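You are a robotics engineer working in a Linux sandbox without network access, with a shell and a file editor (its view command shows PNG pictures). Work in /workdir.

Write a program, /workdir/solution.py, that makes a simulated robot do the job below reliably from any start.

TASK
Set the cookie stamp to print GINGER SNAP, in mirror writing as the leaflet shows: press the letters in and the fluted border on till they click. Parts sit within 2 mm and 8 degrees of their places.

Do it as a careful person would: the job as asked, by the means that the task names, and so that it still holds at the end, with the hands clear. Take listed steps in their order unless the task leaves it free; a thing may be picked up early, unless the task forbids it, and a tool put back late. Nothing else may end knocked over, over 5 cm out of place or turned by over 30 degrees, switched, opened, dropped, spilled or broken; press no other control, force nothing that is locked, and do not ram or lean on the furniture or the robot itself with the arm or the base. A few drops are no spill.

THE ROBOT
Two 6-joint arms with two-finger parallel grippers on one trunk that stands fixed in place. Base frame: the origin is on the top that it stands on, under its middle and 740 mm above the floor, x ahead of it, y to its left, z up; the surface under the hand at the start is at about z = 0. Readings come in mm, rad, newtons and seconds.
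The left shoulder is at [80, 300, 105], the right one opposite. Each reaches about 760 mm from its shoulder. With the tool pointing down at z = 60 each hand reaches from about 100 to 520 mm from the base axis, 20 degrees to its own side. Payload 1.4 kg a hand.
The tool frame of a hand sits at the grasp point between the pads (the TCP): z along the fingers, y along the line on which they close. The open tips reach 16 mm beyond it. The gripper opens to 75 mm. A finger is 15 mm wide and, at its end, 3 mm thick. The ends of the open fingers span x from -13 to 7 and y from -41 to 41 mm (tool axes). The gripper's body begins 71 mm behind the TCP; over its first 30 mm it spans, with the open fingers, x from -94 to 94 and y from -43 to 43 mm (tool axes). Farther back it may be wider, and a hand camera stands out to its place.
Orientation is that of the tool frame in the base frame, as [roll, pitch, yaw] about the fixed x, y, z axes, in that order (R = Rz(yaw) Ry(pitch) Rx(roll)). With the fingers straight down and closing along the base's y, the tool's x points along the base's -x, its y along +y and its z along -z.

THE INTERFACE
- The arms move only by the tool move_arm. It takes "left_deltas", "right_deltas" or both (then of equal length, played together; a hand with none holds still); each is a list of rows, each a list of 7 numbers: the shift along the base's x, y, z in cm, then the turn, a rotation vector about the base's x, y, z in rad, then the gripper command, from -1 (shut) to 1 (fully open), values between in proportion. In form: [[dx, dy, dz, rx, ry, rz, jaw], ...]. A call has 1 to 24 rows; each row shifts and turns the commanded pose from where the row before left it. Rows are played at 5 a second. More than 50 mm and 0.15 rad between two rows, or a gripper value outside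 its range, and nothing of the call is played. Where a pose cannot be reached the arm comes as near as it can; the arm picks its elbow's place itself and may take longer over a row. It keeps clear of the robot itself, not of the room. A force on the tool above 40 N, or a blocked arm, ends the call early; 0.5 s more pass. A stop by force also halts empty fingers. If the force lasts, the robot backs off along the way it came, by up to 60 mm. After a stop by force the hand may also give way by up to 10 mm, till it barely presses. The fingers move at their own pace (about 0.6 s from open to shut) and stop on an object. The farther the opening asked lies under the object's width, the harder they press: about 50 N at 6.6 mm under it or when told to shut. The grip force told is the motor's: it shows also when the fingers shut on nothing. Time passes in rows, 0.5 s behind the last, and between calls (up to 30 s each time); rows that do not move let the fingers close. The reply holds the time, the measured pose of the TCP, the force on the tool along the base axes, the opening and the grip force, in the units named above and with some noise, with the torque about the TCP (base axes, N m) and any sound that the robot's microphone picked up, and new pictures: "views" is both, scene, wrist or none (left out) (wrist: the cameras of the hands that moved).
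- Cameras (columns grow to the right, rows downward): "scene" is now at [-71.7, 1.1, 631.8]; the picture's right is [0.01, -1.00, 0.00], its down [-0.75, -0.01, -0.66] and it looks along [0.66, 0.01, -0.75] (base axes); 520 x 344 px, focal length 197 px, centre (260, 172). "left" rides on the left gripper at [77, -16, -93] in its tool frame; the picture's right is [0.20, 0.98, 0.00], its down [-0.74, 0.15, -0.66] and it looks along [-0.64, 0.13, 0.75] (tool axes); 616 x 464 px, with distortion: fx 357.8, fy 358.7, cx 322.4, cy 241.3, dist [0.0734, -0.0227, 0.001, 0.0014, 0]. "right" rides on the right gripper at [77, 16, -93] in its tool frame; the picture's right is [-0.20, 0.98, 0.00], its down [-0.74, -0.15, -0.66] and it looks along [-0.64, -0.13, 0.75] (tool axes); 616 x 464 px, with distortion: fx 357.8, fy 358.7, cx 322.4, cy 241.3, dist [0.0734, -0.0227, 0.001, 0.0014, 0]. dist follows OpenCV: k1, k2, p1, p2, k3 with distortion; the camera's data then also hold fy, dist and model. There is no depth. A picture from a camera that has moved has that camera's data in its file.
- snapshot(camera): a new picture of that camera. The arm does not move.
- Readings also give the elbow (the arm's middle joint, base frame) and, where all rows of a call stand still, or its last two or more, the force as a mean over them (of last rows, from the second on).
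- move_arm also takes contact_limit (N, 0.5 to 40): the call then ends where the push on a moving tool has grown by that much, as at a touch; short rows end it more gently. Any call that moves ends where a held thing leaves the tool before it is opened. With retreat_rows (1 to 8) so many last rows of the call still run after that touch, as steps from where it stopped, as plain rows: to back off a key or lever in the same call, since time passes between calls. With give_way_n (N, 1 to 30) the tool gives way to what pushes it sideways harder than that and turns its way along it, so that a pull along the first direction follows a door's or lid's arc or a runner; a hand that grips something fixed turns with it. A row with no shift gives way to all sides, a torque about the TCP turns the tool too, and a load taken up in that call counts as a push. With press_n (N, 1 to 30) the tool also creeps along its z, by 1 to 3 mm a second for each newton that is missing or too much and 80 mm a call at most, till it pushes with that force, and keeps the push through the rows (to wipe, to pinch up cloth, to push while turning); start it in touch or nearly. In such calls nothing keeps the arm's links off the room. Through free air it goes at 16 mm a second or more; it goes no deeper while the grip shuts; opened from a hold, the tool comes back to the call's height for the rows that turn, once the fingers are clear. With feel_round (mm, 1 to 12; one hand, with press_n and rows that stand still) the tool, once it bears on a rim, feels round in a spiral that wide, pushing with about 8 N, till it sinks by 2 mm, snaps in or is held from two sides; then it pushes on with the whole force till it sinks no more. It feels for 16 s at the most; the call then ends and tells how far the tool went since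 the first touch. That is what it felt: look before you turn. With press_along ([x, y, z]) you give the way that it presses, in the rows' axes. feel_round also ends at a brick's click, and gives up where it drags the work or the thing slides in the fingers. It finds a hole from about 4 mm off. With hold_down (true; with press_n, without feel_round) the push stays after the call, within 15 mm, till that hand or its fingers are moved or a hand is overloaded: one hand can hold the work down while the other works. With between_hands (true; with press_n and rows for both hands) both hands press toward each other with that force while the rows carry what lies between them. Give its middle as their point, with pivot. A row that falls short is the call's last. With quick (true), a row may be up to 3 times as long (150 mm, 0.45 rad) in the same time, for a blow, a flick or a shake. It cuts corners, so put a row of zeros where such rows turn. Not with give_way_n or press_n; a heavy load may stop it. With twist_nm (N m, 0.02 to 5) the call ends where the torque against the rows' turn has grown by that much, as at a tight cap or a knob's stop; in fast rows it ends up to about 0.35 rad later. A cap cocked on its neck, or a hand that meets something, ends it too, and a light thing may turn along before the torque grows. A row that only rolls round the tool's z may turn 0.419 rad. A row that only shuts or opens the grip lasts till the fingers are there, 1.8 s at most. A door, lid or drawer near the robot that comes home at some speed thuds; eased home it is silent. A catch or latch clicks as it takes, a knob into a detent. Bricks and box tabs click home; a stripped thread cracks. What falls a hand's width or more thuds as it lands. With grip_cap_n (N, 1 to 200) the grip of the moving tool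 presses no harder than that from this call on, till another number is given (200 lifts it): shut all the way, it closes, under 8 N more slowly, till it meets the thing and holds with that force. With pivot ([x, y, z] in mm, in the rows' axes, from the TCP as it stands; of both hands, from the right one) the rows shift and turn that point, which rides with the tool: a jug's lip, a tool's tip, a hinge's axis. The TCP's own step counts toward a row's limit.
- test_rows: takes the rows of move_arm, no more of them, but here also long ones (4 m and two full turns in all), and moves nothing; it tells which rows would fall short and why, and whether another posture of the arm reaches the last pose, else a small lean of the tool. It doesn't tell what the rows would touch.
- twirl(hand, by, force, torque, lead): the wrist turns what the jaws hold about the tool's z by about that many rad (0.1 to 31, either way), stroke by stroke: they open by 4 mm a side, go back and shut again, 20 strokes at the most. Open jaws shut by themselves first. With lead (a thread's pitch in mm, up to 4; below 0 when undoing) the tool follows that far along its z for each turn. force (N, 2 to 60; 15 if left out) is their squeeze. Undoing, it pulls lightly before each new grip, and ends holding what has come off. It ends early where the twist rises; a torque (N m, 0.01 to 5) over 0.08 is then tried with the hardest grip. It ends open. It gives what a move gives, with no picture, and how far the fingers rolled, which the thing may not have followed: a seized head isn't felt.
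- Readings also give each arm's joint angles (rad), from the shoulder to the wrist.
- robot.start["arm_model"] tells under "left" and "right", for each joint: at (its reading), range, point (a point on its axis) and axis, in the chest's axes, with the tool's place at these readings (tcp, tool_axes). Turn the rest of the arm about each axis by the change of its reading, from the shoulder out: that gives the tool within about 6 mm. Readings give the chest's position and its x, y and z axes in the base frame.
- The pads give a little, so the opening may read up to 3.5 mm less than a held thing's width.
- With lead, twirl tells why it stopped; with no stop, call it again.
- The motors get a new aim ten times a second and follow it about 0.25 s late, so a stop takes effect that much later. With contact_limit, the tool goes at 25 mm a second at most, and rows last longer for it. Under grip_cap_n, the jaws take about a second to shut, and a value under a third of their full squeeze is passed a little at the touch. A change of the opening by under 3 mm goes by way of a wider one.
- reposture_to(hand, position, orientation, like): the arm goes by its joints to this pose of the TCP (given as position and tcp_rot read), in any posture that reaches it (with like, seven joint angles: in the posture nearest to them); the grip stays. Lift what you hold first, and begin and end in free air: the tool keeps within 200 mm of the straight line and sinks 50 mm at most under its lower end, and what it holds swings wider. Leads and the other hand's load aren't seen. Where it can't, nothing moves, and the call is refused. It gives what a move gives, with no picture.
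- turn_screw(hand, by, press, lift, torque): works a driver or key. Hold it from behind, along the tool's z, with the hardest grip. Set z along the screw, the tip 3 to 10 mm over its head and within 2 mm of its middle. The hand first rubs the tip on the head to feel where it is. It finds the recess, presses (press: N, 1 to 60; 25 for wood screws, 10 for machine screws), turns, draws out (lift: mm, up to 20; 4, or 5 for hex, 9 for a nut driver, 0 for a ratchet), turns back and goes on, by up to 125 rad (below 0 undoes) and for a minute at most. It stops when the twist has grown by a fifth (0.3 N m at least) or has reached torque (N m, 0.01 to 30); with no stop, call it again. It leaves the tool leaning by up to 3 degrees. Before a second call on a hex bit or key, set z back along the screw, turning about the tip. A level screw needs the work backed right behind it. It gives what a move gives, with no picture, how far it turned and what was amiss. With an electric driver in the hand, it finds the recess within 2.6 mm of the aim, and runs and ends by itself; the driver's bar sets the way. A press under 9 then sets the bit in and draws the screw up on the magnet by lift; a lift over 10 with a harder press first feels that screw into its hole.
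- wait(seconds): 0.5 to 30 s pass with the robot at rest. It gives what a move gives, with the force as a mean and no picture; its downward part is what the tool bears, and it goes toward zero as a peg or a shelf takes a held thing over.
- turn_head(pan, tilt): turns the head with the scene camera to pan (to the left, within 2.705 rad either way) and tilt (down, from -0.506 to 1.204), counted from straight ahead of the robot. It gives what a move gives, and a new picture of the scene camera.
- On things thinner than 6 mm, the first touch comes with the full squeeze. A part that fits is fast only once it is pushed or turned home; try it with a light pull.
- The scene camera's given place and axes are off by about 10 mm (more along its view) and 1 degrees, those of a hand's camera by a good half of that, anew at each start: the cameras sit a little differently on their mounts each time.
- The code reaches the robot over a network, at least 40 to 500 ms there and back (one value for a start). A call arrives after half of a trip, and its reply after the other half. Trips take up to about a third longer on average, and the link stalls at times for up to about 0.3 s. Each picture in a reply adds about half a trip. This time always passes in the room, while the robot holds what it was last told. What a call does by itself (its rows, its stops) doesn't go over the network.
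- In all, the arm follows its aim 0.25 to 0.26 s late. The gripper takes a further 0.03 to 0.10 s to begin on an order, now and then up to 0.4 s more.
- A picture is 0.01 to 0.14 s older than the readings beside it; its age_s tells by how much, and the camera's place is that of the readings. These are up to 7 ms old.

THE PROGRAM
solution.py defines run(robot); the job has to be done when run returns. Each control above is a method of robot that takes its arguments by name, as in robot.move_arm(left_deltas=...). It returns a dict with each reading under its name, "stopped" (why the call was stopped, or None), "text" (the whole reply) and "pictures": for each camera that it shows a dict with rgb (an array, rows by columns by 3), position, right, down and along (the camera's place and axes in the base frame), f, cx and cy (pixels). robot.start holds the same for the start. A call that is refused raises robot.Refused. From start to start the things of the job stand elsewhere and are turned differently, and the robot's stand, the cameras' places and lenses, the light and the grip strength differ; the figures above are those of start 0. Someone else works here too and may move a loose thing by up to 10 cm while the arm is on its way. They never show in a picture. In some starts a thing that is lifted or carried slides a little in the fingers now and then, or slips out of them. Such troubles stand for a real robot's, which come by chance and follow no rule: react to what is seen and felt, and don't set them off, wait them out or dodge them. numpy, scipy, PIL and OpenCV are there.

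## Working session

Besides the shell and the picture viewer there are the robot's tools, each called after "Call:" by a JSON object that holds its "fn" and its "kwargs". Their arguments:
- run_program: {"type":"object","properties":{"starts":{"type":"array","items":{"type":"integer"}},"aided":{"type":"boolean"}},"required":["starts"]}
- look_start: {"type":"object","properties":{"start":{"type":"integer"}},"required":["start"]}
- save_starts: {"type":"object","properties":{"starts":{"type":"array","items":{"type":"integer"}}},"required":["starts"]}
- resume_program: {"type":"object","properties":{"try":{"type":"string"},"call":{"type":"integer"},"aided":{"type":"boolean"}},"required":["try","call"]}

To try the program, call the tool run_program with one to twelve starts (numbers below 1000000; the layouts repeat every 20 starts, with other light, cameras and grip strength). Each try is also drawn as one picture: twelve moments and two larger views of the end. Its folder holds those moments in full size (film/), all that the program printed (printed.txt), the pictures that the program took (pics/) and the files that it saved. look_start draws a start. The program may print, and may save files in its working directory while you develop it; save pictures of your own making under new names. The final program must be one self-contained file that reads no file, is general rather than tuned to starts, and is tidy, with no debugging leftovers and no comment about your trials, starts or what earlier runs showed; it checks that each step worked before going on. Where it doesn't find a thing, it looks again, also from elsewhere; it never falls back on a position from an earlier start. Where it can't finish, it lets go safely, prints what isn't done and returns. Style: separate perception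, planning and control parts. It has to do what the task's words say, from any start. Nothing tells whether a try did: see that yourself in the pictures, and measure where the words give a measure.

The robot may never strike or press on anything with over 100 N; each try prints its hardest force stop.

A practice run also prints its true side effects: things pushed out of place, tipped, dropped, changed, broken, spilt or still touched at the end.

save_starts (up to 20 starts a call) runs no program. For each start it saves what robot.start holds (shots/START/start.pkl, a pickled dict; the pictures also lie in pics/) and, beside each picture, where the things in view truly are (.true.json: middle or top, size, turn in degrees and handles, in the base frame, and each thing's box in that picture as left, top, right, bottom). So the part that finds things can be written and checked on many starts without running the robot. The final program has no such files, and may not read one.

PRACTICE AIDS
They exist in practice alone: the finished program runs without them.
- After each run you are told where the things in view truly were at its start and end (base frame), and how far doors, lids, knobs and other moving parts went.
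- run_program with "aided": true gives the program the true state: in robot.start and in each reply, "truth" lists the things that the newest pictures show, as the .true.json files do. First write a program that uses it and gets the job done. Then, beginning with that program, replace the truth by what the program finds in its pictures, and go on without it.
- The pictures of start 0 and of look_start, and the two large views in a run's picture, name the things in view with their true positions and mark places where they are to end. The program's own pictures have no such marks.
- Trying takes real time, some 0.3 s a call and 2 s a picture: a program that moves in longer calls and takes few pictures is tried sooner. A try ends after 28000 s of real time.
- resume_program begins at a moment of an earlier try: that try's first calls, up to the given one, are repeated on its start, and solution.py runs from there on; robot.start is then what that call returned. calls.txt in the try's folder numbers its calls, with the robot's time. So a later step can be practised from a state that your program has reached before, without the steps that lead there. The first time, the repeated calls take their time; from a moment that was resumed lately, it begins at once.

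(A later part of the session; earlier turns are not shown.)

View /workdir/tmp/a.png

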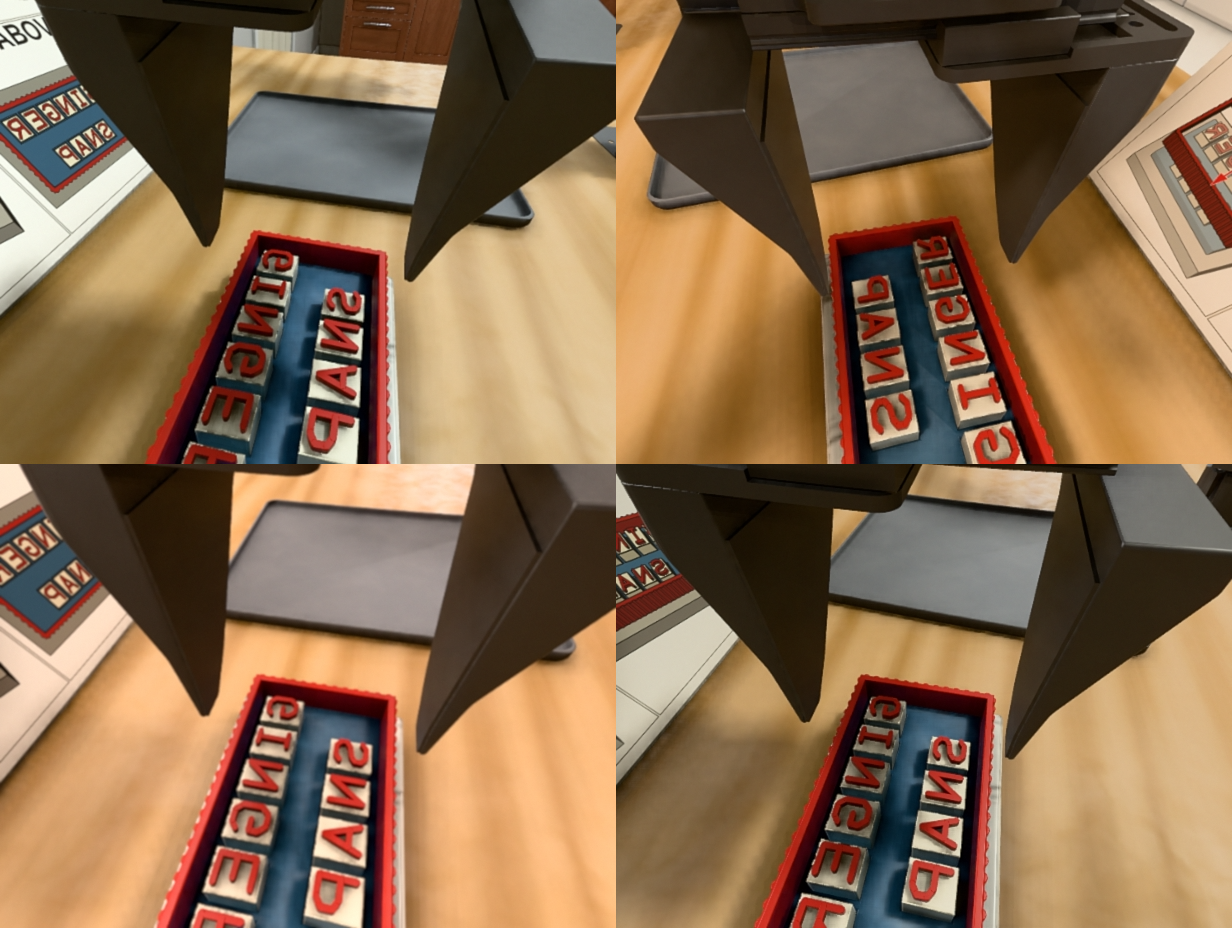

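Call:
{"fn": "run_program", "kwargs": {"starts": [6000,6001,6002,6003,6004,6005,6006,6007,6008]}}

```text
start 6000: the program ran to its end; ended at 721 s after 520 calls; force stops 0; side effects: none; picture: runs/036_start6000/film.png
truly, at the start (base frame, mm): cookie stamp block middle [395.0, 90.0, 17.0], turned -90.0 degrees; letter g block middle [367.0, 236.0, 13.0], turned -83.0 degrees; letter i block middle [318.0, -293.0, 17.0], turned 42.0 degrees; letter n block middle [482.0, 233.0, 13.0], turned -96.0 degrees; letter g block middle [512.0, -5.0, 13.0], turned 21.0 degrees; letter e block middle [307.0, 190.0, 13.0], turned 29.0 degrees; letter r block middle [325.0, -142.0, 17.0], turned -141.0 degrees; letter s block middle [462.0, 373.0, 17.0], turned 142.0 degrees; letter n block middle [217.0, -187.0, 17.0], turned 14.0 degrees; letter a block middle [516.0, 43.0, 13.0], turned 37.0 degrees; letter p block middle [539.0, 348.0, 13.0], turned -19.0 degrees; fluted border middle [400.0, -175.0, 18.0], turned -77.0 degrees; letter pan middle [365.0, 385.0, 6.0], turned -90.0 degrees; border pan middle [337.0, -190.0, 6.0], turned -81.0 degrees; cookie stamp leaflet middle [658.0, 173.0, 133.0], turned -89.0 degrees
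truly, at the end (base frame, mm): cookie stamp block middle [395.0, 90.0, 17.0], turned -90.0 degrees; letter g block middle [415.0, 40.0, 37.0], turned -89.0 degrees; letter i block middle [414.0, 60.0, 37.0], turned 89.0 degrees; letter n block middle [414.0, 80.0, 37.0], turned 91.0 degrees; letter g block middle [414.0, 100.0, 37.0], turned -90.0 degrees; letter e block middle [414.0, 120.0, 37.0], turned -90.0 degrees; letter r block middle [414.0, 140.0, 37.0], turned -90.0 degrees; letter s block middle [376.0, 60.0, 37.0], turned 91.0 degrees; letter n block middle [376.0, 80.0, 37.0], turned 91.0 degrees; letter a block middle [376.0, 100.0, 37.0], turned -90.0 degrees; letter p block middle [376.0, 120.0, 37.0], turned -89.0 degrees; fluted border middle [395.0, 90.0, 36.0], turned -90.0 degrees; letter pan middle [365.0, 385.0, 6.0], turned -90.0 degrees; border pan middle [337.0, -190.0, 6.0], turned -81.0 degrees
truly, parts that move: second window handle turns from 0 (shut) to 90 (open) degrees: 0 at the start, 0 to 0 on the way, 0 at the end
Setback with G: it lies otherwise than thought.
Setback with R: it lies otherwise than thought.
The stamp is set to GINGER SNAP.

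start 6001: the program ran to its end; ended at 824 s after 542 calls; force stops 0; side effects: none; picture: runs/036_start6001/film.png
truly, at the start (base frame, mm): cookie stamp block middle [345.0, 40.0, 17.0], turned -90.0 degrees; letter g block middle [299.0, 172.0, 13.0], turned 89.0 degrees; letter i block middle [466.0, -9.0, 13.0], turned -100.0 degrees; letter n block middle [390.0, 395.0, 17.0], turned -140.0 degrees; letter g block middle [170.0, -74.0, 13.0], turned -111.0 degrees; letter e block middle [230.0, 179.0, 13.0], turned -12.0 degrees; letter r block middle [343.0, -364.0, 17.0], turned -50.0 degrees; letter s block middle [352.0, 288.0, 17.0], turned -68.0 degrees; letter n block middle [431.0, -62.0, 13.0], turned -39.0 degrees; letter a block middle [394.0, 206.0, 13.0], turned -86.0 degrees; letter p block middle [394.0, 434.0, 17.0], turned -173.0 degrees; fluted border middle [398.0, -264.0, 18.0], turned -87.0 degrees; border pan middle [333.0, -267.0, 6.0], turned -91.0 degrees; letter pan middle [300.0, 376.0, 6.0], turned -94.0 degrees; cookie stamp leaflet middle [603.0, 54.0, 133.0], turned -90.0 degrees
truly, at the end (base frame, mm): cookie stamp block middle [345.0, 40.0, 17.0], turned -90.0 degrees; letter g block middle [364.0, 50.0, 37.0], turned -91.0 degrees; letter i block middle [364.0, 10.0, 37.0], turned -90.0 degrees; letter n block middle [326.0, 30.0, 37.0], turned 89.0 degrees; letter g block middle [364.0, -10.0, 37.0], turned -91.0 degrees; letter e block middle [364.0, 70.0, 37.0], turned -90.0 degrees; letter r block middle [364.0, 90.0, 37.0], turned -90.0 degrees; letter s block middle [326.0, 10.0, 37.0], turned -90.0 degrees; letter n block middle [364.0, 30.0, 37.0], turned 90.0 degrees; letter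 a block middle [326.0, 50.0, 37.0], turned -91.0 degrees; letter p block middle [326.0, 70.0, 37.0], turned -91.0 degrees; fluted border middle [345.0, 40.0, 36.0], turned -90.0 degrees; letter pan middle [300.0, 376.0, 6.0], turned -94.0 degrees; border pan middle [333.0, -267.0, 6.0], turned -91.0 degrees
The stamp is set to GINGER SNAP.

start 6002: the program ran to its end; ended at 919 s after 636 calls; force stops 0; side effects: none; picture: runs/036_start6002/film.png
truly, at the start (base frame, mm): cookie stamp block middle [345.0, 90.0, 17.0], turned -90.0 degrees; letter g block middle [427.0, 404.0, 17.0], turned 139.0 degrees; letter i block middle [187.0, -253.0, 17.0], turned -102.0 degrees; letter n block middle [319.0, 227.0, 13.0], turned -76.0 degrees; letter g block middle [241.0, -161.0, 17.0], turned -46.0 degrees; letter e block middle [430.0, 147.0, 13.0], turned -84.0 degrees; letter r block middle [381.0, -44.0, 13.0], turned 79.0 degrees; letter s block middle [179.0, 121.0, 13.0], turned 89.0 degrees; letter n block middle [118.0, -92.0, 13.0], turned -95.0 degrees; letter a block middle [339.0, 291.0, 17.0], turned 47.0 degrees; letter p block middle [433.0, 30.0, 13.0], turned -179.0 degrees; fluted border middle [380.0, -200.0, 18.0], turned -86.0 degrees; border pan middle [315.0, -205.0, 6.0], turned -90.0 degrees; letter pan middle [300.0, 391.0, 6.0], turned -90.0 degrees; cookie stamp leaflet middle [587.0, 110.0, 133.0], turned -91.0 degrees
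truly, at the end (base frame, mm): cookie stamp block middle [345.0, 90.0, 17.0], turned -90.0 degrees; letter g block middle [364.0, 100.0, 37.0], turned -91.0 degrees; letter i block middle [364.0, 60.0, 37.0], turned -90.0 degrees; letter n block middle [364.0, 80.0, 37.0], turned -90.0 degrees; letter g block middle [364.0, 40.0, 37.0], turned -90.0 degrees; letter e block middle [364.0, 120.0, 37.0], turned -90.0 degrees; letter r block middle [364.0, 140.0, 37.0], turned -90.0 degrees; letter s block middle [326.0, 60.0, 37.0], turned 90.0 degrees; letter n block middle [326.0, 80.0, 37.0], turned -90.0 degrees; letter a block middle [326.0, 100.0, 37.0], turned -89.0 degrees; letter p block middle [326.0, 120.0, 37.0], turned -90.0 degrees; fluted border middle [345.0, 90.0, 36.0], turned -90.0 degrees; letter pan middle [300.0, 391.0, 6.0], turned -90.0 degrees; border pan middle [315.0, -205.0, 6.0], turned -90.0 degrees
truly, parts that move: second window handle turns from 0 (shut) to 90 (open) degrees: 0 at the start, 0 to 0 on the way, 0 at the end
Setback with border: it does not go in.
The stamp is set to GINGER SNAP.

start 6003: the program ran to its end; ended at 1103 s after 536 calls; force stops 0; side effects: none; picture: runs/036_start6003/film.png
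truly, at the start (base frame, mm): cookie stamp block middle [425.0, 51.0, 17.0], turned -91.0 degrees; letter g block middle [499.0, 214.0, 8.0], turned -86.0 degrees; letter i block middle [322.0, -226.0, 17.0], turned -83.0 degrees; letter n block middle [423.0, 438.0, 17.0], turned 42.0 degrees; letter g block middle [264.0, -232.0, 17.0], turned 142.0 degrees; letter e block middle [408.0, 385.0, 17.0], turned 71.0 degrees; letter r block middle [543.0, -142.0, 13.0], turned 11.0 degrees; letter s block middle [216.0, 185.0, 13.0], turned 12.0 degrees; letter n block middle [422.0, -335.0, 17.0], turned 90.0 degrees; letter a block middle [477.0, 454.0, 17.0], turned 37.0 degrees; letter p block middle [391.0, 203.0, 13.0], turned -73.0 degrees; fluted border middle [401.0, -241.0, 18.0], turned -82.0 degrees; letter pan middle [360.0, 362.0, 6.0], turned -89.0 degrees; border pan middle [337.0, -251.0, 6.0], turned -86.0 degrees; cookie stamp leaflet middle [654.0, 165.0, 133.0], turned -94.0 degrees
truly, at the end (base frame, mm): cookie stamp block middle [425.0, 51.0, 17.0], turned -91.0 degrees; letter g block middle [444.0, 60.0, 37.0], turned -91.0 degrees; letter i block middle [443.0, 20.0, 37.0], turned -91.0 degrees; letter n block middle [443.0, 40.0, 37.0], turned -90.0 degrees; letter g block middle [443.0, 0.0, 37.0], turned -90.0 degrees; letter e block middle [444.0, 80.0, 37.0], turned -90.0 degrees; letter r block middle [444.0, 100.0, 37.0], turned -91.0 degrees; letter s block middle [405.0, 21.0, 37.0], turned -91.0 degrees; letter n block middle [405.0, 41.0, 37.0], turned -91.0 degrees; letter a block middle [406.0, 61.0, 37.0], turned -90.0 degrees; letter p block middle [406.0, 81.0, 37.0], turned -91.0 degrees; fluted border middle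 [425.0, 51.0, 36.0], turned -91.0 degrees; letter pan middle [360.0, 362.0, 6.0], turned -89.0 degrees; border pan middle [337.0, -251.0, 6.0], turned -86.0 degrees
truly, parts that move: second window handle turns from 0 (shut) to 90 (open) degrees: 0 at the start, 0 to 0 on the way, 0 at the end
Setback with G: it slipped out of the fingers.
Setback with N: it has moved.
The stamp is set to GINGER SNAP.

start 6004: the program ran to its end; ended at 814 s after 551 calls; force stops 0; side effects: none; picture: runs/036_start6004/film.png
truly, at the start (base frame, mm): cookie stamp block middle [395.0, 90.0, 17.0], turned -90.0 degrees; letter g block middle [431.0, 388.0, 17.0], turned 57.0 degrees; letter i block middle [328.0, -274.0, 17.0], turned -89.0 degrees; letter n block middle [441.0, 242.0, 13.0], turned 128.0 degrees; letter g block middle [111.0, -90.0, 13.0], turned 167.0 degrees; letter e block middle [508.0, 250.0, 13.0], turned -72.0 degrees; letter r block middle [243.0, -17.0, 13.0], turned 161.0 degrees; letter s block middle [394.0, 459.0, 17.0], turned 50.0 degrees; letter n block middle [546.0, -212.0, 13.0], turned 7.0 degrees; letter a block middle [462.0, 496.0, 17.0], turned -87.0 degrees; letter p block middle [267.0, 147.0, 13.0], turned 104.0 degrees; fluted border middle [462.0, -214.0, 18.0], turned 82.0 degrees; border pan middle [365.0, -205.0, 6.0], turned -90.0 degrees; letter pan middle [351.0, 410.0, 6.0], turned -86.0 degrees; cookie stamp leaflet middle [657.0, 75.0, 133.0], turned -89.0 degrees
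truly, at the end (base frame, mm): cookie stamp block middle [395.0, 90.0, 17.0], turned -90.0 degrees; letter g block middle [414.0, 40.0, 37.0], turned -90.0 degrees; letter i block middle [414.0, 60.0, 37.0], turned -91.0 degrees; letter n block middle [414.0, 80.0, 37.0], turned 90.0 degrees; letter g block middle [414.0, 100.0, 37.0], turned -90.0 degrees; letter e block middle [414.0, 120.0, 37.0], turned -90.0 degrees; letter r block middle [414.0, 140.0, 37.0], turned -90.0 degrees; letter s block middle [376.0, 60.0, 37.0], turned -89.0 degrees; letter n block middle [376.0, 80.0, 37.0], turned 89.0 degrees; letter a block middle [376.0, 100.0, 37.0], turned -90.0 degrees; letter p block middle [376.0, 120.0, 37.0], turned -91.0 degrees; fluted border middle [395.0, 90.0, 36.0], turned 90.0 degrees; letter pan middle [351.0, 410.0, 6.0], turned -86.0 degrees; border pan middle [365.0, -205.0, 6.0], turned -90.0 degrees
Setback with N: it is not where it was.
The stamp is set to GINGER SNAP.

start 6005: the program ran to its end; ended at 700 s after 512 calls; force stops 0; side effects: none; picture: runs/036_start6005/film.png
truly, at the start (base frame, mm): cookie stamp block middle [345.0, -110.0, 17.0], turned -90.0 degrees; letter g block middle [298.0, 6.0, 13.0], turned -14.0 degrees; letter i block middle [382.0, -247.0, 13.0], turned 25.0 degrees; letter n block middle [429.0, 295.0, 17.0], turned 11.0 degrees; letter e block middle [197.0, -27.0, 13.0], turned 114.0 degrees; letter r block middle [221.0, -335.0, 17.0], turned -162.0 degrees; letter s block middle [457.0, -117.0, 13.0], turned 126.0 degrees; letter n block middle [156.0, -496.0, 17.0], turned 49.0 degrees; letter a block middle [489.0, 144.0, 13.0], turned 89.0 degrees; letter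 p block middle [408.0, 200.0, 17.0], turned 179.0 degrees; fluted border middle [337.0, -411.0, 18.0], turned 83.0 degrees; letter pan middle [305.0, 219.0, 6.0], turned -94.0 degrees; border pan middle [290.0, -426.0, 6.0], turned -100.0 degrees; cookie stamp leaflet middle [596.0, -130.0, 133.0], turned -90.0 degrees
truly, at the end (base frame, mm): cookie stamp block middle [345.0, -110.0, 17.0], turned -90.0 degrees; letter g block middle [364.0, -100.0, 37.0], turned -89.0 degrees; letter i block middle [364.0, -140.0, 37.0], turned 90.0 degrees; letter n block middle [326.0, -120.0, 37.0], turned -90.0 degrees; letter g block middle [364.0, -160.0, 37.0], turned -90.0 degrees; letter e block middle [364.0, -80.0, 37.0], turned -90.0 degrees; letter r block middle [364.0, -60.0, 37.0], turned -90.0 degrees; letter s block middle [326.0, -140.0, 37.0], turned 90.0 degrees; letter n block middle [364.0, -120.0, 37.0], turned 90.0 degrees; letter a block middle [326.0, -100.0, 37.0], turned -89.0 degrees; letter p block middle [326.0, -80.0, 37.0], turned -89.0 degrees; fluted border middle [345.0, -110.0, 36.0], turned 90.0 degrees; border pan middle [290.0, -426.0, 6.0], turned -100.0 degrees; letter pan middle [305.0, 219.0, 6.0], turned -94.0 degrees
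Setback with border: it is not where it was.
The stamp is set to GINGER SNAP.

start 6006: the program ran to its end; ended at 954 s after 652 calls; force stops 0; side effects: none; picture: runs/036_start6006/film.png
truly, at the start (base frame, mm): cookie stamp block middle [395.0, 90.0, 17.0], turned -90.0 degrees; letter g block middle [416.0, 238.0, 13.0], turned -35.0 degrees; letter i block middle [337.0, -193.0, 17.0], turned -86.0 degrees; letter n block middle [449.0, 288.0, 17.0], turned 10.0 degrees; letter g block middle [210.0, 8.0, 13.0], turned -100.0 degrees; letter e block middle [559.0, 320.0, 13.0], turned -138.0 degrees; letter r block middle [228.0, -178.0, 17.0], turned -81.0 degrees; letter s block middle [382.0, 449.0, 17.0], turned 171.0 degrees; letter n block middle [482.0, 117.0, 13.0], turned 152.0 degrees; letter a block middle [176.0, 156.0, 13.0], turned 123.0 degrees; letter p block middle [472.0, 340.0, 17.0], turned 160.0 degrees; fluted border middle [421.0, -207.0, 18.0], turned -88.0 degrees; border pan middle [355.0, -210.0, 6.0], turned -92.0 degrees; letter pan middle [345.0, 395.0, 6.0], turned -91.0 degrees; cookie stamp leaflet middle [656.0, 81.0, 133.0], turned -90.0 degrees
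truly, at the end (base frame, mm): cookie stamp block middle [395.0, 90.0, 17.0], turned -90.0 degrees; letter g block middle [414.0, 40.0, 37.0], turned -90.0 degrees; letter i block middle [414.0, 60.0, 37.0], turned -90.0 degrees; letter n block middle [414.0, 80.0, 37.0], turned -90.0 degrees; letter g block middle [414.0, 100.0, 37.0], turned -90.0 degrees; letter e block middle [414.0, 120.0, 37.0], turned -90.0 degrees; letter r block middle [414.0, 140.0, 37.0], turned -90.0 degrees; letter s block middle [376.0, 60.0, 37.0], turned 90.0 degrees; letter n block middle [376.0, 80.0, 37.0], turned 90.0 degrees; letter a block middle [376.0, 100.0, 37.0], turned -90.0 degrees; letter p block middle [376.0, 120.0, 37.0], turned -90.0 degrees; fluted border middle [395.0, 90.0, 36.0], turned -90.0 degrees; letter pan middle [345.0, 395.0, 6.0], turned -91.0 degrees; border pan middle [355.0, -210.0, 6.0], turned -92.0 degrees
Setback with G: it is not where it was.
Setback with A: it slipped out of the fingers.
The stamp is set to GINGER SNAP.

start 6007: the program ran to its end; ended at 1095 s after 596 calls; force stops 0; side effects: none; picture: runs/036_start6007/film.png
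truly, at the start (base frame, mm): cookie stamp block middle [345.0, 40.0, 17.0], turned -90.0 degrees; letter g block middle [337.0, 395.0, 17.0], turned 174.0 degrees; letter n block middle [395.0, 375.0, 17.0], turned 139.0 degrees; letter g block middle [446.0, -124.0, 13.0], turned 29.0 degrees; letter e block middle [207.0, 98.0, 13.0], turned 29.0 degrees; letter r block middle [225.0, -190.0, 17.0], turned 44.0 degrees; letter s block middle [331.0, 350.0, 17.0], turned -8.0 degrees; letter n block middle [474.0, 53.0, 13.0], turned 52.0 degrees; letter a block middle [405.0, 425.0, 17.0], turned -59.0 degrees; letter p block middle [432.0, 79.0, 13.0], turned 26.0 degrees; fluted border middle [363.0, -254.0, 18.0], turned 9.0 degrees; border pan middle [329.0, -295.0, 6.0], turned -95.0 degrees; letter pan middle [293.0, 324.0, 6.0], turned -92.0 degrees; cookie stamp leaflet middle [607.0, 20.0, 133.0], turned -89.0 degrees
truly, at the end (base frame, mm): cookie stamp block middle [345.0, 40.0, 17.0], turned -90.0 degrees; letter g block middle [364.0, 50.0, 37.0], turned -90.0 degrees; letter i block middle [364.0, 10.0, 37.0], turned -90.0 degrees; letter n block middle [364.0, 30.0, 37.0], turned 90.0 degrees; letter g block middle [364.0, -10.0, 37.0], turned -90.0 degrees; letter e block middle [364.0, 70.0, 37.0], turned -90.0 degrees; letter r block middle [364.0, 90.0, 37.0], turned -90.0 degrees; letter s block middle [326.0, 10.0, 37.0], turned -89.0 degrees; letter n block middle [326.0, 30.0, 37.0], turned -90.0 degrees; letter a block middle [326.0, 50.0, 37.0], turned -89.0 degrees; letter p block middle [326.0, 70.0, 37.0], turned -90.0 degrees; fluted border middle [345.0, 40.0, 36.0], turned 90.0 degrees; letter pan middle [293.0, 324.0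, 6.0], turned -92.0 degrees; border pan middle [334.0, -288.0, 6.0], turned -95.0 degrees
The stamp is set to GINGER SNAP.

start 6008: the program ran to its end; ended at 832 s after 579 calls; force stops 0; side effects: none; picture: runs/036_start6008/film.png
truly, at the start (base frame, mm): cookie stamp block middle [371.0, -1.0, 17.0], turned -87.0 degrees; letter g block middle [375.0, 292.0, 17.0], turned -15.0 degrees; letter i block middle [417.0, -113.0, 13.0], turned -114.0 degrees; letter n block middle [395.0, 155.0, 13.0], turned -124.0 degrees; letter g block middle [163.0, -311.0, 17.0], turned -97.0 degrees; letter e block middle [485.0, 162.0, 13.0], turned -145.0 degrees; letter s block middle [389.0, 359.0, 17.0], turned -54.0 degrees; letter n block middle [466.0, -42.0, 13.0], turned -99.0 degrees; letter a block middle [408.0, 401.0, 17.0], turned 27.0 degrees; letter p block middle [284.0, 110.0, 13.0], turned 139.0 degrees; fluted border middle [319.0, -290.0, 18.0], turned 99.0 degrees; letter pan middle [315.0, 305.0, 6.0], turned -90.0 degrees; border pan middle [298.0, -327.0, 6.0], turned -96.0 degrees; cookie stamp leaflet middle [619.0, 18.0, 133.0], turned -91.0 degrees
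truly, at the end (base frame, mm): cookie stamp block middle [371.0, -1.0, 17.0], turned -87.0 degrees; letter g block middle [392.0, -50.0, 37.0], turned -87.0 degrees; letter i block middle [391.0, -30.0, 37.0], turned -88.0 degrees; letter n block middle [391.0, -10.0, 37.0], turned 92.0 degrees; letter g block middle [390.0, 10.0, 37.0], turned -88.0 degrees; letter e block middle [389.0, 30.0, 37.0], turned -88.0 degrees; letter r block middle [388.0, 50.0, 37.0], turned -88.0 degrees; letter s block middle [353.0, -32.0, 37.0], turned -87.0 degrees; letter n block middle [353.0, -12.0, 37.0], turned -87.0 degrees; letter a block middle [352.0, 8.0, 37.0], turned -87.0 degrees; letter p block middle [351.0, 28.0, 37.0], turned -89.0 degrees; fluted border middle [371.0, -1.0, 36.0], turned 92.0 degrees; border pan middle [298.0, -328.0, 6.0], turned -96.0 degrees; letter pan middle [315.0, 305.0, 6.0], turned -90.0 degrees
Setback with E: it does not go in.
The stamp is set to GINGER SNAP.
```

```bash
cd /workdir && md5sum solution.py runs/035_start5029/solution.py runs/036_start6008/solution.py && cat runs/03[56]_*/printed.txt | sed 's/Setback with [A-Za-z]*: //' | sort | uniq -c | sort -rn; grep -l slipped runs/03[56]_*/printed.txt | wc -l; grep -cE "open\(|pickle|truth" solution.py
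```

```text
523f5397ddbff941faed0d8d773a723e  solution.py
523f5397ddbff941faed0d8d773a723e  runs/035_start5029/solution.py
523f5397ddbff941faed0d8d773a723e  runs/036_start6008/solution.py
     21 The stamp is set to GINGER SNAP.
      9 it is not where it was.
      4 it lies otherwise than thought.
      4 it does not go in.
      3 it slipped out of the fingers.
      2 it has moved.
      1 the fingers do not get round it.
3
0
```

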